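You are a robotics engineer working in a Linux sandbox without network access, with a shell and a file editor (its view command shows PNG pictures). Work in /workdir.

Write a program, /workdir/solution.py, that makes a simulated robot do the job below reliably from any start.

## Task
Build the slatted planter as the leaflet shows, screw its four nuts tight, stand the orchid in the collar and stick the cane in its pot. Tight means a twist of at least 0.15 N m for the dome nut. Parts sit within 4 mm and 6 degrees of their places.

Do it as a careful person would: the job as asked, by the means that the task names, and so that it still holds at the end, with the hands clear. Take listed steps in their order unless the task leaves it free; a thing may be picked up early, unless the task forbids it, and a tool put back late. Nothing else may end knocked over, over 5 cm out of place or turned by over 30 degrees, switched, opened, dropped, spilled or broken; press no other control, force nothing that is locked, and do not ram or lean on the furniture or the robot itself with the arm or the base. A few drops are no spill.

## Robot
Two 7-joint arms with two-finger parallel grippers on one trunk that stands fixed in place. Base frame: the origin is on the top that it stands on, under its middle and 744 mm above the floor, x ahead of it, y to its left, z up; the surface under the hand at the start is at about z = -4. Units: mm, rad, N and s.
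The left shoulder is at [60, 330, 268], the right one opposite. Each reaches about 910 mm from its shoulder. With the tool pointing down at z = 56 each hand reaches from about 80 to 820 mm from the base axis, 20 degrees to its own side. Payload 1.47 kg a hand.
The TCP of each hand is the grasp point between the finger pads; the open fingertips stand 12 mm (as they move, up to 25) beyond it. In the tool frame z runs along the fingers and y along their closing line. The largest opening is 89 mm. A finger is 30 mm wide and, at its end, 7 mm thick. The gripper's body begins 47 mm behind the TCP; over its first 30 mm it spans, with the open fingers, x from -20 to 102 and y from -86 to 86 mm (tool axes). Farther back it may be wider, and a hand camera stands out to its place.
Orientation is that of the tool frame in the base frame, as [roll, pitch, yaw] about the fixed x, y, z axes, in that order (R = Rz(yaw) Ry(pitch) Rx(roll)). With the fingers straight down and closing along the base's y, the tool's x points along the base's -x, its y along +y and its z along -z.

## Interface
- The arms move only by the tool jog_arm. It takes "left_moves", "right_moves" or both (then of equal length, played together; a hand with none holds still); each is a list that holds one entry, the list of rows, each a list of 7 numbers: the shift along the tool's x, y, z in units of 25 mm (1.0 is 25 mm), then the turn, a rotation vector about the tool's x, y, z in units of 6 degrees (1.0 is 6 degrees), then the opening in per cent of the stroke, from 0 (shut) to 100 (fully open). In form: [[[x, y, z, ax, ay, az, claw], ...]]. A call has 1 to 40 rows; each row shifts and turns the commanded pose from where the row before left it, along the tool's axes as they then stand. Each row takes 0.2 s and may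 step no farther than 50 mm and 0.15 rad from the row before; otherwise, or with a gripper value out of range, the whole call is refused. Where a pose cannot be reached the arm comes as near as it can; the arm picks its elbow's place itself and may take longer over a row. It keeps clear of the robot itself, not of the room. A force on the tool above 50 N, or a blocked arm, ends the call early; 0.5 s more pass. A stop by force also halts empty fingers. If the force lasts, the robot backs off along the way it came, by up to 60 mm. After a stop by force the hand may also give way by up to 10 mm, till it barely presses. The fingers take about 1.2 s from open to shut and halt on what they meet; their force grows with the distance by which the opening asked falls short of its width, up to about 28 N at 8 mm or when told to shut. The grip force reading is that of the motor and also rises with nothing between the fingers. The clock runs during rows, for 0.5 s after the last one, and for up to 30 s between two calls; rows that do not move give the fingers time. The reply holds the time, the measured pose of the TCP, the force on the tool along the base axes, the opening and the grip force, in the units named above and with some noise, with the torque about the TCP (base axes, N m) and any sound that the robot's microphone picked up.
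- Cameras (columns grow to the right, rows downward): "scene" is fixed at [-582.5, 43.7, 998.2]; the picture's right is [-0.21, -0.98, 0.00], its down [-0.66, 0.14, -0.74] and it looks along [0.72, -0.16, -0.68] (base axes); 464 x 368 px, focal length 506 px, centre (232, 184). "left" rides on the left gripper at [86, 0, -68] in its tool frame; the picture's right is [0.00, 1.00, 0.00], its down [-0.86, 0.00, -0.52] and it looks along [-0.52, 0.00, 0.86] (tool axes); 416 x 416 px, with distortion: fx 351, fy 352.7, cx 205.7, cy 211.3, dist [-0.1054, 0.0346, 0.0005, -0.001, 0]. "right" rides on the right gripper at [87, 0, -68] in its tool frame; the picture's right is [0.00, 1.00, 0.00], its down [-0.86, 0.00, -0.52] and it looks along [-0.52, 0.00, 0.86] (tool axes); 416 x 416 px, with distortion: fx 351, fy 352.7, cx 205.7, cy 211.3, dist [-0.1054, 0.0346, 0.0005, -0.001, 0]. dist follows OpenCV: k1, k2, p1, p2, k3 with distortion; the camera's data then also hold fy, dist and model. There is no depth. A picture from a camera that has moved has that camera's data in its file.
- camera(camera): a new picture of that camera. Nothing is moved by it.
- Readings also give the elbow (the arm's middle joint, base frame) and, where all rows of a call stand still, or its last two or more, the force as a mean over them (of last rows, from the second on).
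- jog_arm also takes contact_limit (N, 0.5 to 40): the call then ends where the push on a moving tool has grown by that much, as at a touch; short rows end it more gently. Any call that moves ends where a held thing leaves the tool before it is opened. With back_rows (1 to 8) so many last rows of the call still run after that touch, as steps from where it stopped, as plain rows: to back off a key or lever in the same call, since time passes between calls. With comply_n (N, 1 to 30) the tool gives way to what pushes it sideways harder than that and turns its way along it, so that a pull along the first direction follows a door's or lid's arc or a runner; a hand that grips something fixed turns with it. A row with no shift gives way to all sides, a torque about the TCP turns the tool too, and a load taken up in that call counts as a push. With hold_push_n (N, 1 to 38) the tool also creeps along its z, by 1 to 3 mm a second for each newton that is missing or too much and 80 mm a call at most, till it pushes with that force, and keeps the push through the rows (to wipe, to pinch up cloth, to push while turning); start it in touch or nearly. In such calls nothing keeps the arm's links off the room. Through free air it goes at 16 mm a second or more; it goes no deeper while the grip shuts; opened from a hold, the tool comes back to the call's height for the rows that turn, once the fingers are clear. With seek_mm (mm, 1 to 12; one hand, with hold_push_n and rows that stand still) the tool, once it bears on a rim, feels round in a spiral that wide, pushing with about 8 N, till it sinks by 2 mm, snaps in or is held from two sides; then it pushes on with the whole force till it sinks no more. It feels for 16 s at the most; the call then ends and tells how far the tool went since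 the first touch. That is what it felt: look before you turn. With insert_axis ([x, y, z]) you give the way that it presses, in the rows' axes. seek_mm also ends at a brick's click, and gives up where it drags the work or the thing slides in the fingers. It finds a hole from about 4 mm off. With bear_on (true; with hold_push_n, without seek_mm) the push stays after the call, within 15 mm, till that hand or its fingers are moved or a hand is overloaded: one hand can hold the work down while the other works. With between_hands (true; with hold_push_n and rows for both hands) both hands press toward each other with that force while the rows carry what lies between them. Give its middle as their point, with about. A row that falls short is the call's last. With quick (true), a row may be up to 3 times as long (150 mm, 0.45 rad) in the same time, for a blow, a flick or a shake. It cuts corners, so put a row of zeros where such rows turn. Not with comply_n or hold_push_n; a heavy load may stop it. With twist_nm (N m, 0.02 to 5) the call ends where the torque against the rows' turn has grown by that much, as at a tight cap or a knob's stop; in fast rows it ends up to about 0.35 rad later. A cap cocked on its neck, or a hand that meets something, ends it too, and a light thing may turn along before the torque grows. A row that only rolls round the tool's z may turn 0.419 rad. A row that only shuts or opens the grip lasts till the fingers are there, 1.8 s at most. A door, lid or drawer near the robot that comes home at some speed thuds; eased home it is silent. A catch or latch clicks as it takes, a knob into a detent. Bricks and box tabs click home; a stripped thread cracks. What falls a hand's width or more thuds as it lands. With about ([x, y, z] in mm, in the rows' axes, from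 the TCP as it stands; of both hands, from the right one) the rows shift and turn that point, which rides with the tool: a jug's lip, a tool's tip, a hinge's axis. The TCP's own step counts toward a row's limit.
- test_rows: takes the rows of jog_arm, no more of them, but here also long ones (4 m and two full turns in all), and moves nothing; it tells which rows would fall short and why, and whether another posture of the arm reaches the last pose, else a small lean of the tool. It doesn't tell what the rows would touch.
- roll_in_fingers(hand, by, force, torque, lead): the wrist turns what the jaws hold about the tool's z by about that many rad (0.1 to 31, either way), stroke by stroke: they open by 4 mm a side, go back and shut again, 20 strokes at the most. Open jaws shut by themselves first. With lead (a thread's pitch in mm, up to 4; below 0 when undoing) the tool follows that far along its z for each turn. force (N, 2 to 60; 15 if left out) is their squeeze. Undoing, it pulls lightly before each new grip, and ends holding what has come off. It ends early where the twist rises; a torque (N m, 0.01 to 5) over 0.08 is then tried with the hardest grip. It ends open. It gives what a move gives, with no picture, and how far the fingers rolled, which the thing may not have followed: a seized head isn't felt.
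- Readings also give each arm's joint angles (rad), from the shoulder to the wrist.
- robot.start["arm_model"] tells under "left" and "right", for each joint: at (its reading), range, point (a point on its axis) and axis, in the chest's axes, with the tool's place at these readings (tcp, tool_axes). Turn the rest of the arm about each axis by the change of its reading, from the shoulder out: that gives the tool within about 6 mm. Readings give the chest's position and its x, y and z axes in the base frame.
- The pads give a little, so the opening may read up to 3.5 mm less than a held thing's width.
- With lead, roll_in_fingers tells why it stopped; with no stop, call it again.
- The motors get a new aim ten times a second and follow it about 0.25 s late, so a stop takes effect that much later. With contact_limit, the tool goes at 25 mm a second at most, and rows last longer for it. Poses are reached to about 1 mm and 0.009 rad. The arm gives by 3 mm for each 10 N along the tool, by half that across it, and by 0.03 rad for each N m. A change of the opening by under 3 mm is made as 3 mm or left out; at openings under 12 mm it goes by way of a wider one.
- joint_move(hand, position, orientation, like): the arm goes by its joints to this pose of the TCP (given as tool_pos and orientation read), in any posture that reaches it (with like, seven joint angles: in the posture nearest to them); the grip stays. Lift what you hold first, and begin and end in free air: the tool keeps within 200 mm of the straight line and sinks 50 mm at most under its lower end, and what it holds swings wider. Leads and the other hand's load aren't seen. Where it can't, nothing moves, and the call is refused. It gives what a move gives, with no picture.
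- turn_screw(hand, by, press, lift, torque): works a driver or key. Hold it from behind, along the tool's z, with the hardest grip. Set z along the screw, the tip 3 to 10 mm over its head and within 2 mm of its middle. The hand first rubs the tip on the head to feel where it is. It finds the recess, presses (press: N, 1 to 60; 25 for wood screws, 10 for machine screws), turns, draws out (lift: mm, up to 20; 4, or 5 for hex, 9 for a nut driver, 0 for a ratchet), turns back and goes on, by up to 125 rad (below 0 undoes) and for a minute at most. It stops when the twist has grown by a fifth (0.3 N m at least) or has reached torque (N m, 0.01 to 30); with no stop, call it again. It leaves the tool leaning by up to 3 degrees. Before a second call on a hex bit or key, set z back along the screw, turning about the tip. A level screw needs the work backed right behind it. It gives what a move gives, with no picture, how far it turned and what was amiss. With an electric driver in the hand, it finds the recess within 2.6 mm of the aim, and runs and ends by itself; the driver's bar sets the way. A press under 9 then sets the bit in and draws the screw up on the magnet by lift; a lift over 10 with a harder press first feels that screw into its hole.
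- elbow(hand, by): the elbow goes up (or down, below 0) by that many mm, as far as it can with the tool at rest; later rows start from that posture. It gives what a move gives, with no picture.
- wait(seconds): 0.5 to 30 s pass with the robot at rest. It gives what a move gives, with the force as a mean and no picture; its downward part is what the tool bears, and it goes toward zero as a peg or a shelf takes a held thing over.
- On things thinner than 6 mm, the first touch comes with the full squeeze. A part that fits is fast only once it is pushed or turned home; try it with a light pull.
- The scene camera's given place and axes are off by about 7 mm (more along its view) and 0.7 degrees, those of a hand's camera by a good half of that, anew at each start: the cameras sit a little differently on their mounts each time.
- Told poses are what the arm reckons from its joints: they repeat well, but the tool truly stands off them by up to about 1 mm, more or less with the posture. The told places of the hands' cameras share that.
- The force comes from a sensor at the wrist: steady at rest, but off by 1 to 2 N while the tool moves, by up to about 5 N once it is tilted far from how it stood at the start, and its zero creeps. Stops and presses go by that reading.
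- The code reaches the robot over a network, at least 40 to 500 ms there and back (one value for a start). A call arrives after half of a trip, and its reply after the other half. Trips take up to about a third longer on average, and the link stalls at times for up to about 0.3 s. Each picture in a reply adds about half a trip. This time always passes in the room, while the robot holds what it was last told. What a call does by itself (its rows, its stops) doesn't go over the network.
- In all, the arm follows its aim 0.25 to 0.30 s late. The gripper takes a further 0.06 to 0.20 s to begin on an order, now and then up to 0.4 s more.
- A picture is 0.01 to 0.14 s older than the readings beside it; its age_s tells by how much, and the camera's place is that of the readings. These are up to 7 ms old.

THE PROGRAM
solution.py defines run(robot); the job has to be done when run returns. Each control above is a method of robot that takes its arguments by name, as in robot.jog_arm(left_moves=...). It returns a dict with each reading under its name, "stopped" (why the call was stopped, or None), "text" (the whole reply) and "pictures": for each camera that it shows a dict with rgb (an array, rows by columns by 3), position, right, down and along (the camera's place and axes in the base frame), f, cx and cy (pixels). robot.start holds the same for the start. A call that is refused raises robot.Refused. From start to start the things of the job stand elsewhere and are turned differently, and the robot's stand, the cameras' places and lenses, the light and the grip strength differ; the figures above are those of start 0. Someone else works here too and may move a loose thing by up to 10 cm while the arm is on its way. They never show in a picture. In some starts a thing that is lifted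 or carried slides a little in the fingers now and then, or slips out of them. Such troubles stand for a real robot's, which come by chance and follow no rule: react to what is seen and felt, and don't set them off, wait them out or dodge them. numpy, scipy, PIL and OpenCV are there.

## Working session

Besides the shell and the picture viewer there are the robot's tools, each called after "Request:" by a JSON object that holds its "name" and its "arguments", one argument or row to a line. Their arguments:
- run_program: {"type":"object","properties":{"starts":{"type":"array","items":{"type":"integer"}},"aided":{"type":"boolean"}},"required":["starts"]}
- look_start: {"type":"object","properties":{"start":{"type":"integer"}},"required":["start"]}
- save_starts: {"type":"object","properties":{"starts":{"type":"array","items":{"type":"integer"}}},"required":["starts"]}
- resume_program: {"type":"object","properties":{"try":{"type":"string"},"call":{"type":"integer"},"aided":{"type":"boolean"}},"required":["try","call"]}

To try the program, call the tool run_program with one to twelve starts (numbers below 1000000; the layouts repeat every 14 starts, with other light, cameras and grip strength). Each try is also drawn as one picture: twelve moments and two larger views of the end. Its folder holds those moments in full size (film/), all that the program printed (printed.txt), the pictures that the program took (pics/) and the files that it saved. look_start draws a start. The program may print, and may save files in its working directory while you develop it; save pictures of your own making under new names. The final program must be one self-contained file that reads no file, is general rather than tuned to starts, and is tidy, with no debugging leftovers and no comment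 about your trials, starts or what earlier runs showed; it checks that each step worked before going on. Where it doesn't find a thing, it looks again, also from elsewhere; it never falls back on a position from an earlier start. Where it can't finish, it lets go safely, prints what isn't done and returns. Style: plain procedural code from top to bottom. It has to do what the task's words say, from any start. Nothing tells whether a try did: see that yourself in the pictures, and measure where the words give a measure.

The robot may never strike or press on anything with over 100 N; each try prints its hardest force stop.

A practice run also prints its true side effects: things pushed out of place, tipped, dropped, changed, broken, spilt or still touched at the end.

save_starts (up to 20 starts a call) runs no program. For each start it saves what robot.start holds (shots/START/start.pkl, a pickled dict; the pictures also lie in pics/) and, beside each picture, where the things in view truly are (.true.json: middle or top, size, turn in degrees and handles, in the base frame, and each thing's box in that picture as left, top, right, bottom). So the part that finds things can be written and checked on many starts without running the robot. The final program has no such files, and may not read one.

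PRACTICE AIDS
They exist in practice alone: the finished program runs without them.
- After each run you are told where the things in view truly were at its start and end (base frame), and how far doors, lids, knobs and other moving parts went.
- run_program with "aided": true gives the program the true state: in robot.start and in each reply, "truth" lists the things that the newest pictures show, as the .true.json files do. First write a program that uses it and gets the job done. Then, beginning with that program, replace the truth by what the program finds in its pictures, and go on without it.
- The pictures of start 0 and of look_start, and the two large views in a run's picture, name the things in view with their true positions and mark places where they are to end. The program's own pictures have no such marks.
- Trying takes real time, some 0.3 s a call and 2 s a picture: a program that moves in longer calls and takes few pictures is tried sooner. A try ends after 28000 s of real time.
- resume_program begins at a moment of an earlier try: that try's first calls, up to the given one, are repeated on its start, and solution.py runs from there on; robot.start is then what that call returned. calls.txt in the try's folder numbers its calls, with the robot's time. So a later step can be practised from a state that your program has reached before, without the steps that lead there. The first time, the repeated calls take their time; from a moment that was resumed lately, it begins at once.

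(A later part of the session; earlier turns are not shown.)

```bash
cd /workdir && cat src/p3*.py src/p4*.py
```

```text
# ---------------------------------------------------------------- measuring things by their edges

# Round parts (x, y, lower z and radius, upper z and radius) and the rims of holes (x, y, z, radius).
DRUMS = {
    "frame": [(x, y, DECK_TOP, 2.8, ROD_TIP, 2.8) for x, y in RODS] + [(0, 0, DECK_TOP, 27.5, COLLAR_TOP, 27.5)],
    "nut": [(0, 0, 0, 11.2, 10, 11.2)],
    "orchid": [(0, 0, 0, 22, 78, 25), (0, 0, 82, 27.5, 98, 27.5)],
    "cane": [(0, 0, 0, 3.1, 115, 3.1), (0, 0, 116, 6.8, 130, 6.8)],
}
DOME_MIDDLE, DOME_RADII = np.array([0, 0, 10.0]), np.array([10.5, 10.5, 8.0])
RIMS = {
    "slat": [(x, 0, SLAT_HEIGHT, 3.75) for x in (-ROD_OFFSET, ROD_OFFSET)],
    "orchid": [(0, 0, 98, 24.2), (0, 0, SOIL_TOP, 4.5)],
}


def outline(kind, eye):
    """Short pieces (start, end) of the edges that a thing shows to an eye, in the thing's frame."""
    def pieces(points):
        return np.stack([points[:-1], points[1:]], 1)

    def line(start, end):
        return pieces(np.linspace(start, end, int(norm(end - start) / 6) + 3))

    def circle(x, y, z, radius, angles):
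        return (x, y, z) + radius * np.column_stack([np.cos(angles), np.sin(angles), 0 * angles])

    edges = [pieces(circle(*rim, np.linspace(0, 2 * np.pi, 25))) for rim in RIMS.get(kind, [])]
    for solid, k in product(SOLIDS[kind] if kind != "orchid" else [], (X, Y, Z)):
        middle, half = solid[:3], solid[3:6]
        for signs in product((-1, 1), repeat=2):
            side = np.insert(signs, k, 0)
            if not solid[6] and np.sum(side * (eye - middle) > half) == 1:
                along = np.eye(3)[k] * (half - 1)
                edges.append(line(middle + side * half - along, middle + side * half + along))
    for x, y, low, low_radius, high, high_radius in DRUMS.get(kind, []):
        radius_at_eye = low_radius + (high_radius - low_radius) * (eye[Z] - low) / (high - low)
        facing = np.arctan2(eye[Y] - y, eye[X] - x)
        seen = np.arccos(min(1, radius_at_eye / np.hypot(eye[X] - x, eye[Y] - y)))
        for z, radius, end_seen in ((low, low_radius, eye[Z] < low), (high, high_radius, eye[Z] > high)):
            angles = np.linspace(seen, 2 * np.pi * end_seen - seen, int(5 * np.sqrt(radius)))
            edges += [pieces(circle(x, y, z, radius, facing + angles))] if end_seen or seen > 0.3 else []
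        sides = facing + np.array([-seen, seen] if seen > 0.3 else [])
        edges += map(line, circle(x, y, low, low_radius, sides), circle(x, y, high, high_radius, sides))
    if kind == "nut":
        toward = (eye - DOME_MIDDLE) / DOME_RADII
        axes = spin(Z, heading(toward))[:3, :3] @ turn(Y, np.arccos(toward[Z] / norm(toward)))
        rim = circle(0, 0, 1 / norm(toward), 1, np.linspace(0, 2 * np.pi, 60)) @ axes.T
        edges.append(pieces(DOME_MIDDLE + DOME_RADII * rim[rim[:, Z] > 0.1]))
    return np.vstack(edges)


def visible_outline(view, thing, others):
    """The pieces of a thing's outline that neither it nor the other things hide."""
    eye = apply(inv(thing["pose"]), camera_pose(view)[:3, 3])
    edges = outline(thing["kind"], eye)
    points = edges.mean(1)[:, None]
    rays = points + (eye - points) / norm(eye - points, axis=2, keepdims=True) * np.arange(1, 12, 0.3)[:, None] ** 2
    shown = distance_to(SOLIDS[thing["kind"]], rays).min(1) > -0.4
    balls = moved(thing["pose"], np.dstack([rays, 0 * rays[..., 0]]))
    return edges[shown & (gap(balls, others, 2.0) > 1)]


def edge_pixels(view, local_edges):
    """Middles and normals in the picture of edge pieces that are given in the camera's frame."""
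    ends = to_pixels(view, local_edges)
    along = ends[..., 1, :] - ends[..., 0, :]
    return ends.mean(-2), along[..., ::-1] * (1, -1) / (norm(along, axis=-1, keepdims=True) + 1e-9)


def match_edges(view, thing, others, span):
    """For each piece of a thing's outline, the strongest edge in the picture within some pixels of it."""
    edges = visible_outline(view, thing, others)
    pixels, normals = edge_pixels(view, apply(inv(camera_pose(view)) @ thing["pose"], edges))
    offsets = np.arange(-span - 1, span + 1.01, 0.25)
    across = pixels[:, None] + offsets[:, None] * normals[:, None]
    profile = sum(sample(view.contrast, across + aside * normals[:, None, ::-1] * (1, -1), cv2.INTER_CUBIC)
                  for aside in (-1.2, 0, 1.2)) / 3
    slope = norm(profile[:, 4:] - profile[:, :-4], axis=2)
    before, here, after, offsets = slope[:, :-2], slope[:, 1:-1], slope[:, 2:], offsets[3:-3]
    strength = here * (here >= np.maximum(before, after)) * np.exp(-((offsets / span) ** 2))
    exact = offsets + np.clip((before - after) / (before - 2 * here + after - 1e-9), -1, 1) / 8
    offset = np.take_along_axis(exact, strength.argmax(1)[:, None], 1)
    keep = sample(view.free, across, cv2.INTER_NEAREST).all(1)
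    return SimpleNamespace(view=view, points=edges.mean(1)[keep], pixels=(pixels + offset * normals)[keep],
                           normals=normals[keep], weights=ramp(strength.max(1), 0.05, 0.4)[keep])


def misfit(match, pose, mount_step=np.zeros(6)):
    camera = match.view.told @ step_pose(match.view.mount + mount_step)
    return ((to_pixels(match.view, apply(inv(camera) @ pose, match.points)) - match.pixels) * match.normals).sum(1)


def adjust(matches, pose, spread, tolerance, step=np.zeros(12)):
    """The steps of a thing's pose and of the camera's mount, twelve numbers, that best explain matched edges."""
    def errors(trial):
        return np.concatenate([m.weights * misfit(m, pose @ step_pose(trial[:6]), trial[6:]) for m in matches])

    for _ in range(4):
        error = errors(step)
        slopes = np.column_stack([(errors(step + nudge * 1e-3) - error) * 1e3 for nudge in np.diag(spread)])
        weighted = slopes.T / (1 + (error / tolerance) ** 2)
        step = step - spread * np.linalg.solve(weighted @ slopes + np.eye(12), weighted @ error + step / spread)
    return step


def fit(view, thing, spread, others=()):
    """The pose at which a thing's outline lies on the picture's edges, and the share of it that then does.

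    The spread tells how far the thing may be from its pose: along its axes in mm and about them in degrees.
    """
    spread = np.r_[spread[:3], np.radians(spread[3:]), np.zeros(6)] + 1e-6
    edges = visible_outline(view, thing, others)
    if len(edges) < 12:
        return thing["pose"], 0.0
    steps = np.random.default_rng(0).normal(size=(3000, 12)) * spread * np.linspace(0, 1.4, 3000)[:, None] ** 0.5
    axes = Rotation.from_rotvec(steps[:, 3:6]).as_matrix()
    trials = np.einsum("nij,ekj->neki", axes, edges[::len(edges) // 150 + 1]) + steps[:, None, None, :3]
    pixels, normals = edge_pixels(view, apply(inv(camera_pose(view)) @ thing["pose"], trials))
    down, right = np.gradient(cv2.GaussianBlur(view.contrast, (0, 0), 2), axis=(0, 1))
    slope = norm(sample(right, pixels) * normals[..., :1] + sample(down, pixels) * normals[..., 1:], axis=2)
    step = steps[np.argmax((sample(view.free, pixels) * slope / (slope + 0.25)).sum(1))]
    for span in (6, 4, 2.5, 2):
        match = match_edges(view, dict(thing, pose=thing["pose"] @ step_pose(step[:6])), others, span)
        step = adjust([match], thing["pose"], spread, span / 4, step)
    pose = thing["pose"] @ step_pose(step[:6])
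    return pose, np.sum(match.weights * (abs(misfit(match, pose)) < 1.2)) / max(len(match.weights), len(edges) / 3)


# ---------------------------------------------------------------- moving

def tool_pose(job, hand):
    axes = Rotation.from_euler("xyz", job.reading[hand + "_orientation"]).as_matrix()
    return make_pose(job.reading[hand + "_tool_pos"], axes)


def joints(job, hand):
    return np.array(job.reading[hand + "_joint angles"])


def opening(job, hand):
    return job.reading[hand + "_width"]


def look(job, hand):
    picture = job.robot.camera(camera=hand)["pictures"][hand]
    balls = np.vstack([arm_balls(each, joints(job, each), hand_balls(opening(job, each))) for each in HANDS])
    return make_view(picture, hand, job.mount[hand], balls)


def glide(job, hand, goal, pace=25.0, **options):
    """Moves the tool straight to a pose, by so many mm a row. Returns why it stopped short, if it did."""
    step = step_between(job.aim[hand], goal)
    count = int(max(norm(step[:3]) / pace, norm(step[3:]) / 0.1)) + 1
    rows = [[*step[:3] / count / 25 @ step_pose(step * row / count)[:3, :3], *np.degrees(step[3:]) / count / 6,
             job.claw[hand]] for row in range(count)]
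    for first in range(0, count, 40):
        job.reading = job.robot.jog_arm(**{hand + "_moves": [np.array(rows[first:first + 40]).tolist()]}, **options)
        if job.reading["stopped"]:
            break
    arrived = not job.reading["stopped"] and norm(step_between(tool_pose(job, hand), goal)[:3]) < 3
    job.aim[hand] = goal if arrived else tool_pose(job, hand)
    return None if arrived else job.reading["stopped"] or "the arm fell short"


def must_glide(job, hand, goal, pace=25.0, **options):
    stopped = glide(job, hand, goal, pace, **options)
    if stopped:
        raise RuntimeError(stopped)


def settle(job, hand, goal, tolerance):
    """The joints move in small steps, so the tool comes down anew till it reads close enough to the goal."""
    for _ in range(6):
        error = goal[:3, 3] - tool_pose(job, hand)[:3, 3]
        if norm(error[:2]) < tolerance:
            return
        aim = shift(*0.7 * error[:2]) @ job.aim[hand]
        must_glide(job, hand, shift(z=4) @ aim)
        must_glide(job, hand, aim)


def set_fingers(job, hand, width):
    """Drives the fingers toward an opening and returns the one that they come to."""
    claw = 100 * min(width / STROKE, 1)
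    if claw != job.claw[hand]:
        job.claw[hand] = claw
        job.reading = job.robot.jog_arm(**{hand + "_moves": [[[0, 0, 0, 0, 0, 0, claw]] * 2]})
    return opening(job, hand)


def built_things(job):
    return [{"kind": kind, "pose": job.frame["pose"] @ place} for kind, place in job.built]


def obstacles(job, without=None):
    fixed = [{"kind": "table", "pose": shift(z=job.table)}, {"kind": "trunk", "pose": shift()}]
    return [thing for thing in fixed + job.things + built_things(job) if thing is not without]


def gap_between(balls, others):
    distance = norm(balls[..., :, None, :3] - others[..., None, :, :3], axis=-1)
    return (distance - balls[..., :, None, 3] - others[..., None, :, 3]).min((-1, -2))


def arm_gap(job, hand, many_joints, tool_balls, things):
    """For each posture, the least room between the arm and the things, the other arm or its own shoulder."""
    balls = arm_balls(hand, many_joints, tool_balls)
    other = arm_balls(OTHER[hand], joints(job, OTHER[hand]), np.array([(0, 0, -60, 115.0), (0, 0, -160, 60)]))
    foot, shoulder, _, forearm = np.cumsum([len(link) for link in LINK_BALLS[:4]])
    return np.min([gap(balls[:, foot:], things), gap_between(balls[:, foot:], other),
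                   gap_between(balls[:, forearm:], balls[:, :shoulder])], 0)


def best_posture(job, hand, pose, things, near=None):
    """The cost and the joint angles of the easiest posture for a pose that leaves the arm's links room."""
    options = postures(hand, pose)
    if near is not None:
        options = options[abs(options - near).max(1) < 0.9]
    cramped = ramp(np.minimum(options - JOINT_LOW, JOINT_HIGH - options), 0.35, 0.0)
    cost = options**2 @ (0.03, 0, 0.4, 0, 0.15, 0, 0.02) + 2 * (cramped**2).sum(1)
    if near is not None:
        cost += ((options - near) ** 2).sum(1)
    easiest = np.argsort(cost)[:40]
    if not len(easiest):
        return np.inf, None
    room = arm_gap(job, hand, options[easiest], np.empty((0, 4)), things)
    cost = np.where(room > 8, cost[easiest] + 3 * ramp(room, 50, 0) ** 2, np.inf)
    return cost.min(), options[easiest[cost.argmin()]]


def carried_balls(job, hand):
    balls = hand_balls(opening(job, hand))
    if job.hold and job.hold.hand == hand:
        balls = np.vstack([balls, moved(inv(job.hold.grasp), LOAD_BALLS[job.hold.thing["kind"]])])
    return balls


def posture_pose(hand, posture):
    return make_pose(*link_frames(hand, posture)[-1])


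def plan_route(job, hand, goal):
    """Postures that lead the arm clear of everything to a goal posture: straight, else over higher ones."""
    start, balls, things = joints(job, hand), carried_balls(job, hand), obstacles(job)
    needed = min(20, arm_gap(job, hand, np.array([start, goal]), balls, things).min() - 2)

    def raised(posture, height):
        pose = posture_pose(hand, posture)
        outward = pose[:2, 3] - SHOULDER[hand][:2]
        inward = outward * (np.clip(norm(outward), 300, 600) / norm(outward) - 1)
        options = np.vstack([postures(hand, shift(*share * inward, max(0, height - pose[Z, 3])) @ pose)
                             for share in (0, 0.5, 1)])
        return [options[norm(options - posture, axis=1).argmin()]] if len(options) and height > pose[Z, 3] else []

    def routes():
        yield [goal]
        for height in (200, 280, 360, 440):
            first, middle, last = (raised(posture, height) for posture in (start, (start + goal) / 2, goal))
            yield from (via + [goal] for via in (first, last, middle, first + last, first + middle + last) if via)

    for route in routes():
        path = np.vstack([np.linspace(a, b, int(abs(b - a) @ (25, 25, 15, 15, 10, 10, 4)) + 2)
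                          for a, b in zip([start] + route, route)])
        if arm_gap(job, hand, path, balls, things).min() > needed:
            return route
    raise RuntimeError(f"the {hand} arm has no clear way")


def travel(job, hand, goal):
    """Takes the arm to a posture."""
    for posture in plan_route(job, hand, goal):
        pose = posture_pose(hand, posture)
        angles = Rotation.from_matrix(pose[:3, :3]).as_euler("xyz")
        job.reading = job.robot.joint_move(hand=hand, position=pose[:3, 3].tolist(), orientation=angles.tolist(),
                                           like=posture.tolist())
        job.aim[hand] = tool_pose(job, hand) if job.reading["stopped"] else pose
        job.parked.discard(hand)
        if job.reading["stopped"]:
            raise RuntimeError(job.reading["stopped"])


def free_posture(job, hand, pose):
    """The cost and the joint angles of a posture in free air."""
    things = obstacles(job)
    cost, posture = best_posture(job, hand, pose, things)
    clear = cost < np.inf and arm_gap(job, hand, posture[None], carried_balls(job, hand), things)[0] > 15
    return (cost, posture) if clear else (np.inf, None)


def park(job, hand):
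    """Swings an arm up and as far out of the other's way as the room lets it."""
    if hand not in job.parked:
        options = []
        for outward, reach in product(range(-15, 76, 15), (330, 420)):
            pose = shift(*SHOULDER[hand][:2], 430) @ spin(Z, -MIRROR[hand] * outward) @ shift(reach) @ spin(X, 180)
            cost, posture = free_posture(job, hand, pose)
            options.append((cost - outward / 100, posture))
        cost, posture = min(options, key=lambda option: option[0])
        if cost < np.inf:
            travel(job, hand, posture)
        job.parked.add(hand)
```

```bash
cd /workdir && cat src/p5*.py src/p6*.py
```

```text
# ---------------------------------------------------------------- looking round

# How many there are of each kind, and the cell size of the maps in which they are sought.
STOCK = {"leaflet": (1, 8), "frame": (1, 4), "holder": (1, 4), "orchid": (1, 4), "slat": (10, 3), "nut": (4, 3)}
STATIONS = [(330, 0), (330, -560), (330, 560), (560, -250), (560, 250), (640, -450), (640, 450), (20, -680), (20, 680)]
ON_TABLE = (2, 2, 1, 0.1, 0.1, 2)


def of_kind(job, kind):
    return [thing for thing in job.things if thing["kind"] == kind]


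def missing(job, kind):
    return STOCK[kind][0] - len(of_kind(job, kind)) - sum(built == kind for built, _ in job.built)


def screens(job, without=None):
    """The things that may hide others."""
    return [thing for thing in obstacles(job, without) if thing["kind"] != "table"]


def views_from(job, hand, poses):
    """Takes a picture from each of these tool poses that the arm can get to."""
    for pose in poses:
        cost, posture = free_posture(job, hand, pose)
        if cost < np.inf:
            try:
                travel(job, hand, posture)
            except (RuntimeError, job.robot.Refused):
                continue
            yield look(job, hand)


def sweep(job, hand, place, height=430):
    """Views all round a place, taken by turning the wrist above it."""
    outward = heading(place[:2] - SHOULDER[hand][:2])
    way = MIRROR[hand] * np.copysign(1, joints(job, hand)[6])
    return list(views_from(job, hand, [shift(*place[:2], height) @ spin(Z, outward + way * degrees) @ DOWN
                                       for degrees in range(30, 360, 60)]))


def viewpoints(job, hand, point, distance, count):
    """Easy tool poses from which the camera faces a point, each as unlike the ones before as can be."""
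    stand_off = shift(0.517 * distance - 86, 0, 68 - 0.856 * distance)
    poses = [shift(*point) @ spin(Z, degrees) @ spin(Y, lean) @ DOWN @ stand_off
             for degrees in range(0, 360, 30) for lean in (-12, 12, 36, 60, 75)]
    costs = np.array([free_posture(job, hand, pose)[0] + tilt(pose @ DOWN) / 60 for pose in poses])
    novelty = np.full(len(poses), 2.0)
    for _ in range(min(count, np.sum(costs < np.inf))):
        best = np.argmax(novelty - 0.5 * costs)
        costs[best] = np.inf
        novelty = np.minimum(novelty, [norm(step_between(pose, poses[best])[3:]) for pose in poses])
        yield poses[best]


def is_pale(job, views, slat):
    top = apply(slat["pose"], np.linspace((-45, 0, 0), (45, 0, 0), 19)[None])[..., :2]
    masks = [view.free for view in views]
    pale, dark = (level_map(job, views, masks, stuff, top, SLAT_HEIGHT).mean() for stuff in ("pale", "dark"))
    return bool(pale > dark)


def add_sighted(job, views, kinds):
    """Adds to the known things those of these kinds that are missing and that the views show."""
    for kind in kinds:
        if missing(job, kind) > 0:
            found = sightings(job, views, kind, np.array([250, 0]), 950, STOCK[kind][1], screens(job))
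            found = [thing for thing in found if all(apart(thing["pose"], empty) > 15 for empty in job.empty)]
            for thing in found[:missing(job, kind)]:
                if kind == "leaflet":
                    job.things.append(find_wall(job, views, thing))
                elif kind == "frame":
                    job.frame = thing
                elif kind == "holder" and not of_kind(job, "cane"):
                    job.things.append({"kind": "cane", "pose": thing["pose"] @ shift(z=4)})
                elif kind == "orchid":
                    turn_orchid(job, views, thing, screens(job))
                elif kind == "slat":
                    thing["pale"] = is_pale(job, views, thing)
                job.things.append(thing)


def search(job, kinds, views, first=()):
    """Looks from one station after another till nothing of these kinds is missing."""
    add_sighted(job, views, kinds if views else [])
    for place in [*first, *STATIONS]:
        if not any(missing(job, kind) for kind in kinds):
            return
        hand = min(HANDS, key=lambda each: abs(norm(place - SHOULDER[each][:2]) - 430))
        park(job, OTHER[hand])
        set_fingers(job, hand, STROKE)
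        fresh = sweep(job, hand, np.array(place), 380)
        views += fresh
        add_sighted(job, views, kinds if fresh else [])


def calibrate(job, hand):
    """Finds how the camera truly sits on a hand, and the table's height, from unlike views of the frame."""
    park(job, OTHER[hand])
    frame, matches = job.frame, []
    others = screens(job, frame)
    for view in views_from(job, hand, list(viewpoints(job, hand, apply(frame["pose"], (0, 0, 40)), 300, 7))):
        for seen in sightings(job, [view], "frame", frame["pose"][:2, 3], 130, 3, [])[:1]:
            for spread in ((3, 3, 5, 0.5, 0.5, 1.5), (1, 1, 2, 0.5, 0.5, 0.5)):
                seen["pose"], share = fit(view, seen, spread, others)
            if seen["pose"][:3, X] @ frame["pose"][:3, X] < 0:
                seen["pose"] = seen["pose"] @ spin(Z, 180)
            if share > 0.6:
                matches.append(match_edges(view, seen, others, 2))
                frame["pose"] = seen["pose"]
    if len(matches) < 3:
        raise RuntimeError(f"the {hand} camera did not see the frame well")
    step = np.zeros(12)
    for tolerance in (20, 2, 0.5):
        step = adjust(matches, frame["pose"], np.repeat((10, 0.02, 5, 0.01), 3), tolerance, step)
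    pose = frame["pose"] @ step_pose(step[:6])
    if max(np.median(abs(misfit(match, pose, step[6:]))) for match in matches) > 1:
        raise RuntimeError("the views of the frame do not agree")
    job.mount[hand] += step[6:]
    job.table = pose[Z, 3]
    frame["pose"] = shift(*pose[:3, 3]) @ spin(Z, heading(pose[:3, X]))


def survey(job):
    """Finds the room and the parts, and calibrates both hands' cameras."""
    job.things, views = [], []
    for hand in HANDS:
        set_fingers(job, hand, STROKE)
        glide(job, hand, shift(z=430 - job.aim[hand][Z, 3]) @ job.aim[hand])
    for hand in sorted(HANDS, key=lambda each: abs(job.aim[each][Y, 3])):
        own = sweep(job, hand, np.minimum(job.aim[hand][:2, 3], (470 if views else 400, np.inf)))
        patch = np.dstack([make_grid((300, 0), 150, 6) * (1, 2.2), np.zeros((51, 51))])
        colours = [sample(view.colour, project(view, patch))[sample(view.free, project(view, patch)) > 0] for view in own]
        if not sum(map(len, colours)):
            park(job, hand)
            raise RuntimeError(f"the {hand} camera did not see the table")
        job.table_colour[hand] = np.median(np.vstack(colours), 0)
        views += own
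        job.things = []
        add_sighted(job, views, ["leaflet"])
    add_sighted(job, views, ["frame", "holder", "orchid"])
    search(job, ["frame"], views)
    if missing(job, "frame"):
        raise RuntimeError("the frame was not found")
    for hand in sorted(HANDS, key=lambda each: -norm(job.frame["pose"][:3, 3] - SHOULDER[each])):
        calibrate(job, hand)
    job.things = [job.frame]
    search(job, STOCK, views)


def locate(job, view, thing):
    """Measures a thing on the table anew, also if it has been moved. Tells whether the view shows it."""
    others = screens(job, thing)
    for reach in (0, 25, 130):
        seen = sightings(job, [view], thing["kind"], thing["pose"][:2, 3], reach, 2.5, others) if reach else [thing]
        for guess in seen[:3]:
            if thing["kind"] == "orchid":
                turn_orchid(job, [view], guess, others)
            elif thing["kind"] == "nut":
                guess["pose"][:3, :3] = thing["pose"][:3, :3]
            elif guess["pose"][:3, X] @ thing["pose"][:3, X] < 0:
                guess["pose"] = guess["pose"] @ spin(Z, 180)
            pose, share = fit(view, guess, ON_TABLE, others)
            if share > 0.62:
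                round_one = thing["kind"] in ("nut", "orchid")
                thing["pose"] = shift(*pose[:3, 3]) @ spin(Z, heading((guess["pose"] if round_one else pose)[:3, X]))
                return True
    return False


def relocate(job, hand, thing):
    """Measures a thing from where the hand is, else from other sides. Tells whether it was found."""
    if locate(job, look(job, hand), thing):
        return True
    poses = viewpoints(job, hand, thing["pose"][:3, 3], 380, 3)
    return any(locate(job, view, thing) for view in views_from(job, hand, poses))


# ---------------------------------------------------------------- taking and bringing things

def pinch(point, degrees, lean, width, spare, cost=0.0):
    """A way to hold a thing: the middle of the fingertips at a point of it, the tool turned and leaning."""
    grasp = spin(Z, degrees) @ shift(*point) @ spin(Y, lean) @ DOWN @ shift(z=-fingertip(width))
    return SimpleNamespace(grasp=grasp, width=width, open=width + 2 * spare, cost=cost + abs(lean) / 25)


def low_pinch(offset, degrees, lean, width, cost=0.0):
    """A pinch whose lowest corner stays just over the table."""
    return pinch((offset, 0, 2.8 + 16 * np.sin(np.radians(abs(lean)))), degrees, lean, width, 7, cost)


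PINCHES = {
    "slat": [low_pinch(offset, degrees, lean, 18, abs(offset - 9) / 20)
             for offset in (9, 22, -8) for degrees in (0, 180) for lean in (0, 15, 30, 45, -15)],
    "nut": [low_pinch(0, degrees, 0, 22) for degrees in range(0, 360, 15)],
}
BACK_OFF = 85


def crowding(balls, things):
    """The cost of coming near things; it is infinite where one would be touched."""
    gaps = np.array([gap(balls, [thing], 30.0) for thing in things])
    return np.inf if gaps.min() < 1 else 1.5 * np.sum(ramp(gaps, 30, 0) ** 3)


def stance(job, hand, pose, width, rise, things):
    """The cost of working at a tool pose, and the postures for standing back from it and for standing over it."""
    cost, posture = best_posture(job, hand, pose, things)
    if cost < np.inf:
        fingers = hand_balls(width)
        cost += crowding(np.vstack([moved(pose @ shift(z=-back), fingers) for back in (0, 15, 35, 60, BACK_OFF)]), things)
        cost += 0 if arm_gap(job, hand, posture[None], fingers, [])[0] > 12 else np.inf
    if cost == np.inf:
        return np.inf, None, None
    back_cost, back = best_posture(job, hand, pose @ shift(z=-BACK_OFF), things, posture)
    over_cost, over = best_posture(job, hand, shift(z=rise) @ pose, things, posture)
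    return cost + 0.2 * (back_cost + over_cost), back, over


def lift_for(thing):
    return 55 if thing["kind"] == "cane" else 45


def ways_to_take(job, things):
    """Each hand and pinch with which one of these things can be taken up, the cheapest first."""
    ways = []
    for thing, hand in product(things, HANDS):
        around = obstacles(job, None if thing["kind"] == "orchid" else thing)
        for way in PINCHES[thing["kind"]]:
            cost, back, _ = stance(job, hand, thing["pose"] @ way.grasp, way.open, lift_for(thing), around)
            if cost < np.inf:
                cost += way.cost + 0.2 * (hand in job.parked) + job.failures.count((id(thing), hand, id(way)))
                ways.append(SimpleNamespace(thing=thing, hand=hand, way=way, grasp=way.grasp, back=back, cost=cost))
    return sorted(ways, key=lambda hold: hold.cost)


def best_place(job, hold, places, rise):
    """The cost of the easiest of these places for a held thing, that place, and the posture over it."""
    around = obstacles(job, hold.thing)
    stances = [stance(job, hold.hand, place @ hold.grasp, hold.way.open, rise, around) for place in places]
    best = np.argmin([cost for cost, _, _ in stances])
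    return stances[best][0], places[best], stances[best][2]


def best_hold(job, holds, places, rise):
    """The cost and the hold that is best for both taking up and setting down at one of these places."""
    best, least_placing = (np.inf, None), np.inf
    for hold in holds:
        if best[1] and hold.cost + 0.5 * least_placing >= best[0]:
            break
        placing = best_place(job, hold, places, rise)[0]
        least_placing = min(least_placing, placing)
        if hold.cost + placing < best[0]:
            best = hold.cost + placing, hold
    return best


def free_spots(job, thing):
    """Poses on the table where a thing can stand with room around it, those in easy reach of both arms first."""
    around = screens(job, thing)
    spots = [shift(x, y, job.table) @ spin(Z, degrees) for x in range(200, 601, 40) for y in range(-400, 401, 40)
             for degrees in range(0, {"slat": 180, "orchid": 360}.get(thing["kind"], 1), 45)]
    room = gap(np.array([moved(spot, LOAD_BALLS[thing["kind"]]) for spot in spots]), around)
    awkward = [norm(spot[:2, 3] - (350, 0)) - 8 * space for spot, space in zip(spots, room)]
    return [spots[index] for index in np.argsort(awkward) if room[index] > 20]


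def held_thing(job):
    return dict(job.hold.thing, pose=tool_pose(job, job.hold.hand) @ inv(job.hold.grasp))


def take(job, hold):
    """Looks closely at a thing, takes it and lifts it. Tells False if it lies elsewhere than planned."""
    hand, thing, way = hold.hand, hold.thing, hold.way
    planned, was_pale = thing["pose"], thing.get("pale")
    park(job, OTHER[hand])
    set_fingers(job, hand, max(way.open, 60))
    travel(job, hand, hold.back)
    if not relocate(job, hand, thing):
        job.things = [other for other in job.things if other is not thing]
        raise RuntimeError(f"the {thing['kind']} is not where it was seen")
    pose = thing["pose"] @ hold.grasp
    change = step_between(job.aim[hand], pose @ shift(z=-BACK_OFF))
    if norm(change[:3]) > 7 or norm(change[3:]) > 0.1:
        return False
    set_fingers(job, hand, way.open)
    must_glide(job, hand, pose @ shift(z=-30))
    must_glide(job, hand, pose, 3, contact_limit=5)
    settle(job, hand, pose, 0.35 if thing["kind"] == "nut" else 1.0)
    if abs(set_fingers(job, hand, 0) - way.width) > 3:
        raise RuntimeError(f"the fingers did not close on the {thing['kind']}")
    hold.grasp = inv(thing["pose"]) @ tool_pose(job, hand)
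    job.hold, job.things = hold, [other for other in job.things if other is not thing]
    must_glide(job, hand, shift(z=lift_for(thing)) @ job.aim[hand], 12)
    return True


def let_go(job):
    hold, job.hold = job.hold, None
    set_fingers(job, hold.hand, hold.way.open)
    must_glide(job, hold.hand, job.aim[hold.hand] @ shift(z=-BACK_OFF), 15)


def set_down(job, spots):
    """Stands the held thing on the table at the easiest of these spots."""
    hold = job.hold
    cost, spot, over = best_place(job, hold, spots, 45)
    if cost == np.inf:
        raise RuntimeError(f"there is no room to set the {hold.thing['kind']} down")
    travel(job, hold.hand, over)
    must_glide(job, hold.hand, shift(z=12) @ spot @ hold.grasp, 10)
    glide(job, hold.hand, shift(z=-3) @ spot @ hold.grasp, 1.2, contact_limit=3)
    hold.thing["pose"] = spot
    job.things.append(hold.thing)
    let_go(job)


def fetch(job, kind, places, rise, pale=None):
    """Takes a thing of a kind and brings it over the easiest of some places on the frame, which it returns.

    Where no hand can do both, the thing is first set down somewhere from where one can.
    """
    for _ in range(8):
        if not any(thing.get("pale") == pale for thing in of_kind(job, kind)):
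            search(job, [kind], [])
        holds = ways_to_take(job, [thing for thing in of_kind(job, kind) if thing.get("pale") == pale])
        if not holds:
            raise RuntimeError(f"no {kind} is within reach")
        targets = [job.frame["pose"] @ place for place in places]
        cost, hold = best_hold(job, holds, targets, rise)
        halt = None
        if cost > 6:
            for spot in free_spots(job, holds[0].thing)[:40:4]:
                first, first_hold = best_hold(job, holds, [spot], 45)
                if first < cost:
                    second = best_hold(job, ways_to_take(job, [dict(first_hold.thing, pose=spot)]), targets, rise)[0]
                    if first + second + 1 < cost:
                        cost, hold, halt = first + second + 1, first_hold, spot
        if not hold:
            raise RuntimeError(f"no hand can bring a {kind} to its place")
        job.failures.append((id(hold.thing), hold.hand, id(hold.way)))
        taken = take(job, hold)
        if taken and halt is None:
            _, target, over = best_place(job, hold, targets, rise)
            travel(job, hold.hand, over)
            return inv(job.frame["pose"]) @ target
        if taken:
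            set_down(job, [halt])
        job.failures.pop()
    raise RuntimeError(f"the {kind} could not be fetched")
```

```bash
cd /workdir && cat src/p7*.py dev/build.py dev/debug.py dev/lib.py dev/x2.py
```

```text
# ---------------------------------------------------------------- the steps of the job

IN_HAND = {"slat": (3, 0.6, 2, 0.3, 3, 0.4), "nut": (1.5, 1.5, 1, 1, 1, 0)}


def line_up(job, place):
    """Measures the held thing and the frame in one picture. Returns the tool's pose with the thing at its place."""
    hold = job.hold
    view = look(job, hold.hand)
    pose, share = fit(view, held_thing(job), IN_HAND[hold.thing["kind"]])
    if share < 0.6:
        raise RuntimeError(f"the {hold.thing['kind']} does not show in the fingers")
    hold.grasp = inv(pose) @ tool_pose(job, hold.hand)
    view.free = cv2.erode(unhidden(view, [held_thing(job)]), np.ones((5, 5)))
    if not locate(job, view, job.frame):
        raise RuntimeError("the frame does not show")
    return job.frame["pose"] @ place @ hold.grasp


def height_over(job, seat):
    return tool_pose(job, job.hold.hand)[Z, 3] - seat[Z, 3]


def feel_in(job, seat, start, end, play):
    """Lowers the held thing from one height over its seat to another. Where it catches, it tries a little aside."""
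    for attempt in range(7):
        aside = shift(*apply(spin(Z, 137.5 * attempt), (play * np.sqrt(attempt), 0, 0))) @ seat
        must_glide(job, job.hold.hand, shift(z=start) @ aside, 10)
        if not glide(job, job.hold.hand, shift(z=end) @ aside, 1.2, contact_limit=3):
            return True
        start = height_over(job, seat) + 3
    return False


def bear_down(job, depth):
    """Lowers the held thing straight down, by some depth at the most, till it rests on something."""
    hand = job.hold.hand
    end = shift(z=-depth) @ job.aim[hand]
    if depth > 10:
        glide(job, hand, shift(z=8) @ end, 4, contact_limit=4)
    glide(job, hand, end, 1.2, contact_limit=3)


def lay_slat(job, layer, side):
    """Threads a slat over two rods. The even layers are dark and lie across the deck's boards."""
    bottom = DECK_TOP + layer * SLAT_HEIGHT
    place = spin(Z, 90 * (layer % 2 == 0)) @ shift(0, side * ROD_OFFSET, bottom)
    tips = ROD_TIP - bottom
    place = fetch(job, "slat", [place, place @ spin(Z, 180)], tips + 28, pale=layer % 2 == 1)
    for _ in range(3):
        seat = line_up(job, place)
        if feel_in(job, seat, tips + 4, max(tips - 13, 3), 0.35):
            bear_down(job, height_over(job, seat) + 2)
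            if height_over(job, seat) < 2.5:
                job.built.append(("slat", place))
                let_go(job)
                return
        must_glide(job, job.hold.hand, shift(z=tips + 28 - height_over(job, seat)) @ job.aim[job.hold.hand], 5)
    raise RuntimeError("the slat does not go over the rods")


def begin(robot):
    job = SimpleNamespace(robot=robot, reading=robot.start, table=-4.0, table_colour={}, things=[], built=[],
                          frame=None, hold=None, parked=set(), empty=[], failures=[],
                          mount={hand: np.zeros(6) for hand in HANDS}, claw=dict.fromkeys(HANDS, 100))
    job.aim = {hand: tool_pose(job, hand) for hand in HANDS}
    return job


def list_steps():
    steps = [("finding the parts", survey, ())]
    steps += [(f"a slat of layer {layer + 1}", lay_slat, (layer, side)) for layer in range(5) for side in (-1, 1)]
    return steps


def run(robot):
    job = begin(robot)
    for name, step, arguments in list_steps():
        step(job, *arguments)
# build.py final | dev [only=python-list] [resume=RUN:STEP] [extra=file]
import sys,glob,pickle,base64,zlib
src=''.join(open(f).read() for f in sorted(glob.glob('/workdir/src/p*.py')))
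if sys.argv[1]!='final':
    o=dict(a.split('=',1) for a in sys.argv[2:]);res=None
    if 'resume' in o:
        run,step=o['resume'].split(':');st,n=pickle.load(open(f'/workdir/runs/{run}/state{int(step):02d}.pkl','rb'))
        res=(base64.b64encode(zlib.compress(pickle.dumps(st))).decode(),int(step),n);print('resume',run,'call',n)
    if 'extra' in o: src+='\n'+open(o['extra']).read()
    src+=f"\n_ONLY={o.get('only')}\n_RESUME={res!r}\n"+open('/workdir/dev/debug.py').read()
compile(src,'s','exec');open('/workdir/solution.py','w').write(src);print(len(src.splitlines()),'lines')


# ======== DEV HOOKS ========
import pickle as _pk, time as _tm, base64 as _b64, zlib as _zl
np.set_printoptions(precision=2,suppress=True,linewidth=220)
_G={'n':0,'t0':_tm.time()}
def _sb(a,b):
    s=step_between(a,b);return np.r_[s[:3],np.degrees(s[3:])]
def _ps(p): return '(%.1f %.1f %.1f h%.1f t%.1f)'%(*p[:3,3],heading(p[:3,0]),tilt(p))
class _R:
    def __init__(s,r): s.r=r;s.start=r.start;s.Refused=r.Refused
    def __getattr__(s,k):
        def f(**kw):
            try: r=getattr(s.r,k)(**kw)
            except s.r.Refused as e: print('  REFUSED',k,{a:np.round(b,2) if a!='hand' else b for a,b in kw.items() if 'moves' not in a},e);raise
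            _G['n']+=1;n=_G['n']
            h=kw.get('hand') or ('left' if 'left_moves' in kw else 'right')
            if k=='camera':
                j=_G['job'];p=r['pictures'][kw['camera']]
                _pk.dump(dict(pictures=r['pictures'],truth=r.get('truth'),read={a:b for a,b in j.reading.items() if a!='pictures'},job=_state(j)),open('v%04d.pkl'%n,'wb'));print('  #%d pic'%n)
            elif h+'_tool_pos' in r:
                print('  #%d %.0fs %s %s'%(n,r['time_s'],k[:5],h[0]),np.array(r[h+'_tool_pos']),'F',r[h+'_ft_force'],'w',r[h+'_width'],r[h+'_finger_force'],'q',np.array(r[h+'_joint angles']) if k=='joint_move' else '',{a:b for a,b in kw.items() if a not in('hand','position','orientation','like') and 'moves' not in a} or '','STOP '+r['stopped'][-150:] if r['stopped'] else '',{a:b for a,b in r.items() if not a.startswith(('left_','right_','chest','left joints','right joints')) and a not in('text','stopped','time_s','truth','pictures')} or '')
            if 'truth' in r: _G['truth']=r['truth']
            return r
        return f
def _state(j): return {k:v for k,v in vars(j).items() if k not in('robot','reading')}
def _trace(name,show):
    f=globals()[name]
    def g(*a,**k):
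        t=_tm.process_time();r=f(*a,**k);m=show(r,*a,**k)
        if m: print(' ',name,m,'[%.1fs]'%(_tm.process_time()-t))
        return r
    globals()[name]=g
_trace('fit',lambda r,v,t,*a,**k:'%s %s d%s share %.2f'%(t['kind'],_ps(r[0]),_sb(t['pose'],r[0]),r[1]))
_trace('sightings',lambda r,j,v,kind,*a,**k:kind+' '+' '.join('%.2f(%d,%d,%d)'%(t['score'],*t['pose'][:2,3],heading(t['pose'][:3,0])) for t in r[:12]))
_trace('calibrate',lambda r,j,h:'%s %s %s frame %s'%(h,j.mount[h][:3],np.degrees(j.mount[h][3:]),_ps(j.frame['pose'])))
_trace('glide',lambda r,j,h,g,*a,**k:'err %s %s'%(tool_pose(j,h)[:3,3]-g[:3,3],_sb(g,tool_pose(j,h))[3:]))
_trace('travel',lambda r,j,h,g,*a,**k:'err %s'%(tool_pose(j,h)[:3,3]-j.aim[h][:3,3]))
_trace('best_hold',lambda r,*a,**k:'%.2f %s %s pick %.2f grasp %s'%(r[0],r[1].hand,_ps(r[1].thing['pose']),r[1].cost,_ps(r[1].grasp@DOWN)) if r[1] else 'none')
_begin,_list=begin,list_steps
def begin(robot):
    j=_G['job']=_begin(_R(robot))
    if _RESUME: vars(j).update(_pk.loads(_zl.decompress(_b64.b64decode(_RESUME[0]))));_G['n']=_RESUME[2]
    return j
def list_steps():
    def wrapped(i,name,step):
        def g(j,*a):
            print('STEP',i,name,'call',_G['n'],'real %.0fs'%(_tm.time()-_G['t0']))
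            if i not in _G: _G[i]=1;_pk.dump((_state(j),_G['n']),open('state%02d.pkl'%i,'wb'))
            step(j,*a)
            _G[i+1]=1;_pk.dump((_state(j),_G['n']),open('state%02d.pkl'%(i+1),'wb'))
        return g
    L=[(n,wrapped(i,n,s),a) for i,(n,s,a) in enumerate(_list())]
    return [x for i,x in enumerate(L) if i>=(_RESUME[1] if _RESUME else 0) and (_ONLY is None or i in _ONLY)]
_run=run
def run(robot):
    import traceback
    try: _run(robot)
    except Exception: print('CRASH',traceback.format_exc())
    print('END real %.0fs calls %d'%(_tm.time()-_G['t0'],_G['n']));print(' '*2500)
import sys,glob,pickle,time
for _f in sorted(glob.glob('/workdir/src/p*.py')): exec(compile(open(_f).read(),_f,'exec'))
np.set_printoptions(precision=2,suppress=True,linewidth=220)
KIND={'planter frame':'frame','dark slat':'slat','pale slat':'slat','dome nut':'nut','potted orchid':'orchid','orchid cane':'holder'}
def load_survey(s,n=12):
    d=pickle.load(open(glob.glob(f'/workdir/runs/00[56]_start{s}/survey.pkl')[0],'rb'))
    job=SimpleNamespace(table=-4.,mount={h:np.zeros(6) for h in HANDS},table_colour={})
    views=[]
    for v in d['views']:
        if v['cam']=='scene': continue
        balls=np.vstack([arm_balls(h,v['q'][h],hand_balls(88.8)) for h in HANDS])
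        views.append(make_view(v,v['cam'],job.mount[v['cam']],balls))
    views=views[:n]
    g=make_grid((300,0),150,6)*[1,2.2];P=np.dstack([g,0*g[...,0]-4])
    for h in HANDS:
        c=[sample(v.colour,project(v,P))[sample(v.free,project(v,P))>0] for v in views if v.hand==h]
        if c: job.table_colour[h]=np.median(np.vstack(c),0)
    T=[]
    for t in d['truth']:
        k=KIND.get(t['name'])
        if k:
            p=shift(*t['centre'][:2],t['foot_top_z'][0])@spin(Z,t['yaw'])
            if k=='orchid': p=p@shift(10.3)
            T.append(dict(kind=k,pose=p,name=t['name']))
    return job,views,T
def draw(view,things,scale=1,mask=True):
    im=view.lens['rgb'].copy()
    if mask: im[view.free==0]=im[view.free==0]//2+np.array([0,0,100],np.uint8)
    im=cv2.resize(im,None,fx=scale,fy=scale,interpolation=cv2.INTER_CUBIC)
    for t in things:
        for pts in apply(inv(camera_pose(view))@t['pose'],corners(SOLIDS[t['kind']])):
            if pts[:,2].min()>10:
                u=np.clip((to_pixels(view,pts)+.5)*scale-.5,-1e4,1e4)
                cv2.polylines(im,[cv2.convexHull(u.round().astype(np.int32))],True,(255,0,255),1)
    return im[::-1,::-1,::-1]
def mosaic(ims,cols,out='/workdir/dev/v.png'):
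    ims=list(ims)
    while len(ims)%cols: ims.append(np.zeros_like(ims[0]))
    cv2.imwrite(out,np.vstack([np.hstack(ims[i:i+cols]) for i in range(0,len(ims),cols)]))
def load_pic(f,mount):
    r=pickle.load(open(f,'rb'));h,p=list(r['pictures'].items())[0];rd=r['read']
    v=make_view(p,h,mount,np.vstack([arm_balls(k,rd[k+'_joint angles'],hand_balls(rd[k+'_width'])) for k in HANDS]))
    v.tool=make_pose(rd[h+'_tool_pos'],Rotation.from_euler('xyz',rd[h+'_orientation']).as_matrix());v.read=rd
    return v
def draw_fit(view,thing,others=(),size=500,zoom=True):
    m=match_edges(view,thing,others,2);u=project(view,apply(thing['pose'],m.points))
    lo=np.clip(u.min(0)-15,0,415);sz=(u.max(0)-lo).max()+15
    if not zoom: lo,sz=np.zeros(2),416
    z=size/sz
    im=cv2.warpAffine(view.lens['rgb'],np.array([[z,0,-lo[0]*z],[0,z,-lo[1]*z]]),(size,size),flags=cv2.INTER_CUBIC)
    for a,b,k in zip(u,m.pixels,m.weights):
        A=tuple(((a-lo)*z).round().astype(int));B=tuple(((b-lo)*z).round().astype(int))
        cv2.line(im,A,B,(255,0,0));cv2.circle(im,A,1,(0,255,255) if k>.5 else (255,0,255),-1)
    return im[::-1,::-1,::-1]
def sb(a,b):
    s=step_between(a,b);return np.r_[s[:3],np.degrees(s[3:])]
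def x2(job):
    x,y=RODS[0]
    place=fetch(job,'nut',[shift(x,y,STACK_TOP)@spin(Z,d) for d in range(0,360,15)],36)
    h=job.hold.hand
    seat=line_up(job,place)
    must_glide(job,h,shift(z=12)@seat,10);look(job,h)
    glide(job,h,shift(z=0)@seat,1.2,contact_limit=3);print('OUT height',height_over(job,seat));look(job,h)
    for by in (3,10,31,31,31):
        job.reading=job.robot.roll_in_fingers(hand=h,by=by,lead=1.0,torque=0.2)
        print('OUT',height_over(job,seat),job.reading['text'] if by==3 else job.reading['stopped'],joints(job,h),[(t['centre'],t['yaw']) for t in job.reading['truth'] if 'nut' in t['name'] or 'frame' in t['name']]);look(job,h)
        if job.reading['stopped']: break
def list_steps(): return [('a',x2,())]*12
```

```bash
cd /workdir && ls runs/012*/ && cut -c1-900 runs/012*/printed.txt | head -120
```

```text
calls.txt
film
film.png
pics
printed.txt
solution.py
state11.pkl
state12.pkl
v0231.pkl
v0250.pkl
v0252.pkl
v0254.pkl
v0256.pkl
v0258.pkl
v0260.pkl
v0262.pkl
STEP 11 a call 228 real 369s
  best_hold 1.94 left (568.0 504.0 -3.3 h0.0 t0.0) pick 1.14 grasp (0.0 0.0 27.8 h-165.0 t0.0) [8.8s]
  #229 484s jog_a l [537.  175.9 192.7] F [-0.4, -0.1, -0.6] w 59.9 0.1 q    
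  #230 486s joint l [568.2 504.1 109.3] F [-0.7, -0.3, -0.7] w 59.9 0.1 q [-0.31  0.36 -0.02  1.93  0.01  0.85 -0.08]   
  travel err [ 0.2   0.1  -0.16] [0.0s]
  #231 pic
  fit nut (567.3 504.3 -3.3 h0.0 t0.0) d[-0.74  0.34  0.03 -0.    0.    0.  ] share 0.95 [0.1s]
  #232 488s jog_a l [568.2 504.1 109.3] F [-0.6, -0.5, -0.7] w 36.1 0.1 q    
  #233 489s jog_a l [567.4 504.7  55.1] F [-0.2, 0.3, -0.1] w 36.1 0.0 q    
  glide err [0.14 0.36 0.61] [-0.09  0.11 -0.01] [0.0s]
  #234 492s jog_a l [566.9 504.8  24.3] F [-0.1, 0.0, -0.1] w 36.1 0.1 q  {'contact_limit': 5}  
  glide err [-0.36  0.46 -0.19] [-0.09  0.11 -0.01] [0.0s]
  #235 493s jog_a l [567.5 503.5  28.5] F [-0.6, 0.3, -0.2] w 36.1 0.1 q    
  glide err [-0.02 -0.52  0.01] [-0.09  0.11 -0.01] [0.0s]
  #236 494s jog_a l [567.7 503.8  25. ] F [-0.3, 0.1, -0.5] w 36.1 0.2 q    
  glide err [ 0.18 -0.22  0.51] [-0.09  0.11 -0.01] [0.0s]
  #237 495s jog_a l [567.  505.   28.8] F [-0.4, 0.0, -0.5] w 36.1 0.1 q    
  glide err [-0.21  0.61  0.31] [-0.09  0.11 -0.01] [0.0s]
  #238 495s jog_a l [567.2 505.   24.7] F [-0.1, 0.2, -0.4] w 36.1 0.1 q    
  glide err [-0.01  0.61  0.21] [-0.09  0.11 -0.01] [0.0s]
  #239 496s jog_a l [567.6 503.7  28.9] F [-0.1, 0.4, 0.0] w 36.1 0.1 q    
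  glide err [ 0.35 -0.23  0.41] [-0.09  0.11 -0.01] [0.0s]
  #240 497s jog_a l [567.6 503.8  24.7] F [-0.5, 0.1, -0.2] w 36.1 0.1 q    
  glide err [ 0.35 -0.13  0.21] [-0.09  0.11 -0.01] [0.0s]
  #241 498s jog_a l [567.4 503.9  29. ] F [-0.2, 0.2, 0.0] w 36.1 0.1 q    
  glide err [ 0.38 -0.41  0.51] [-0.09  0.11 -0.01] [0.0s]
  #242 499s jog_a l [567.2 504.9  25.1] F [-0.6, 0.3, -0.9] w 36.1 0.1 q    
  glide err [0.18 0.59 0.61] [-0.09  0.11 -0.01] [0.0s]
  #243 500s jog_a l [567.2 503.4  28.6] F [-0.7, 0.2, 0.0] w 36.1 0.0 q    
  glide err [ 0.14 -0.51  0.11] [-0.09  0.11 -0.01] [0.0s]
  #244 500s jog_a l [567.4 503.4  25. ] F [-0.1, 0.3, 0.0] w 36.1 0.0 q    
  glide err [ 0.34 -0.51  0.51] [-0.09  0.11 -0.01] [0.0s]
  #245 501s jog_a l [566.8 504.5  28.6] F [-0.5, -0.1, -0.4] w 36.1 0.0 q    
  glide err [-0.16 -0.07  0.11] [-0.09  0.11 -0.01] [0.0s]
  #246 502s jog_a l [567.1 504.3  24.7] F [-0.5, -0.1, -0.5] w 36.1 0.0 q    
  glide err [ 0.14 -0.27  0.21] [-0.09  0.11 -0.01] [0.0s]
  #247 504s jog_a l [567.1 504.4  24.6] F [-0.4, -0.1, -0.4] w 22.7 28.1 q    
  #248 505s jog_a l [567.5 504.4  70. ] F [-0.2, -0.2, -0.6] w 22.7 27.8 q    
  glide err [ 0.54 -0.17  0.51] [-0.09  0.11 -0.01] [0.0s]
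  #249 508s joint l [538.5 193.8 157.1] F [0.0, 0.3, -0.9] w 22.7 27.4 q [ 0.26  0.17  0.01  2.04  0.    0.93 -1.38]   
  travel err [0.23 0.21 0.33] [0.0s]
  #250 pic
  fit nut (538.3 193.5 128.7 h-109.7 t0.3) d[ 0.07  0.1  -0.53  0.01 -0.08 -0.  ] share 0.92 [0.1s]
  fit frame (478.3 141.9 -2.9 h175.4 t0.0) d[-0.54  0.28  0.2  -0.01 -0.02  0.1 ] share 0.89 [0.3s]
  #251 509s jog_a l [538.  193.6 133.1] F [-0.1, 0.4, -0.1] w 22.7 27.7 q    
  glide err [-0.62  0.17 -0.4 ] [ 0.17 -0.03  0.01] [0.0s]
  #252 pic
  #253 512s jog_a l [538.8 193.4 126.5] F [-0.4, -0.4, 0.0] w 22.4 28.1 q  {'contact_limit': 3} STOP  row 9 (left hand): the force on the tool changed by as much as was asked; the commanded pose now lies on the row's line, as far along as the tool got {'stopped in row 9 (left hand)': "the force on the tool changed by as much as was asked; the commanded pose now lies on the row's line, as far along as the tool got"}
  glide err [ 0.18 -0.03  5.  ] [ 0.11 -0.03  0.01] [0.0s]
OUT height 5.003473194792136
  #254 pic
  #255 528s roll_ l [538.9 193.3 126. ] F [-0.6, 0.1, -0.2] w 33.9 0.1 q  {'by': 3, 'lead': 1.0, 'torque': 0.2}  {'fingers rolled': 3.002, 'strokes': 2}
OUT 4.503473194792136 time_s: 527.5
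left_tool_pos: [538.9, 193.3, 126.0]
left_orientation: [3.138, 0.003, -2.559]
left_ft_force: [-0.6, 0.1, -0.2]
left_mean force: [-0.53, 0.16, 0.05]
left_moment: [0.0, -0.09, -0.01]
left_width: 33.9
left_finger_force: 0.1
left_joint angles: [0.126, 0.222, 0.161, 2.079, -0.056, 0.845, -2.239]
left_elbow: [173.1, 307.0, 543.0]
right_tool_pos: [145.4, -648.7, 429.7]
right_orientation: [-3.14, 0.003, -1.312]
right_ft_force: [-0.5, 0.2, 0.1]
right_mean force: [-0.46, 0.09, 0.14]
right_moment: [-0.04, -0.08, -0.02]
right_width: 88.8
right_finger_force: 0.1
right_joint angles: [-1.11, -0.438, -0.14, 1.874, -0.058, 1.705, 0.068]
right_elbow: [18.9, -264.0, 555.1]
chest position: [0.1, -0.1, 268.1]
chest axes: [[1.0, 0.0, 0.0], [0.0, 1.0, 0.0], [0.0, 0.0, 1.0]]
fingers rolled: 3.002
strokes: 2 [ 0.13  0.22  0.16  2.08 -0.06  0.84 -2.24] [([478.0, 142.0, 49.0], 175.0), ([672.0, 443.0, 6.0], 96.0), ([493.0, 318.0, 6.0], -171.0), ([538.0, 193.0, 107.0], -7.0)]
  #256 pic
  #257 575s roll_ l [538.7 193.5 124.7] F [0.0, 0.0, 0.1] w 34.7 0.1 q  {'by': 10, 'lead': 1.0, 'torque': 0.2}  {'fingers rolled': 10.001, 'strokes': 5}
OUT 3.2034731947921387 None [ 0.26  0.22  0.02  2.08 -0.01  0.84  0.29] [([478.0, 143.0, 49.0], 175.0), ([672.0, 443.0, 6.0], 96.0), ([493.0, 318.0, 6.0], -171.0), ([538.0, 194.0, 105.0], 141.0)]
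  #258 pic
  #259 639s roll_ l [538.8 192.5 120.4] F [0.0, 0.1, -0.6] w 34.7 0.0 q  {'by': 31, 'lead': 1.0, 'torque': 0.2}  {'fingers rolled': 18.85, 'strokes': 7}
OUT -1.0965268052078585 None [-0.13  0.25  0.43  2.08 -0.15  0.84 -2.76] [([477.0, 142.0, 49.0], 175.0), ([672.0, 443.0, 6.0], 96.0), ([493.0, 318.0, 6.0], -171.0), ([538.0, 193.0, 102.0], 144.0)]
  #260 pic
  #261 702s roll_ l [538.  195.  118.8] F [0.6, 0.5, -0.2] w 34.7 0.0 q  {'by': 31, 'lead': 1.0, 'torque': 0.2} STOP the twist at the wrist rose to the torque asked for {'fingers rolled': 9.495, 'strokes': 8}
OUT -2.696526805207867 the twist at the wrist rose to the torque asked for [ 0.13  0.23  0.15  2.09 -0.05  0.83 -0.21] [([602.0, 240.0, 49.0], -13.0), ([672.0, 443.0, 6.0], 96.0), ([570.0, 382.0, 6.0], -2.0), ([535.0, 197.0, 101.0], -40.0)]
  #262 pic
END real 933s calls 262
                                                                                                                                                                                                                                                                                                                                                                                                                                                                                                                                                                                                                                                                                                                                                                                                                                                                                                                                    
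```

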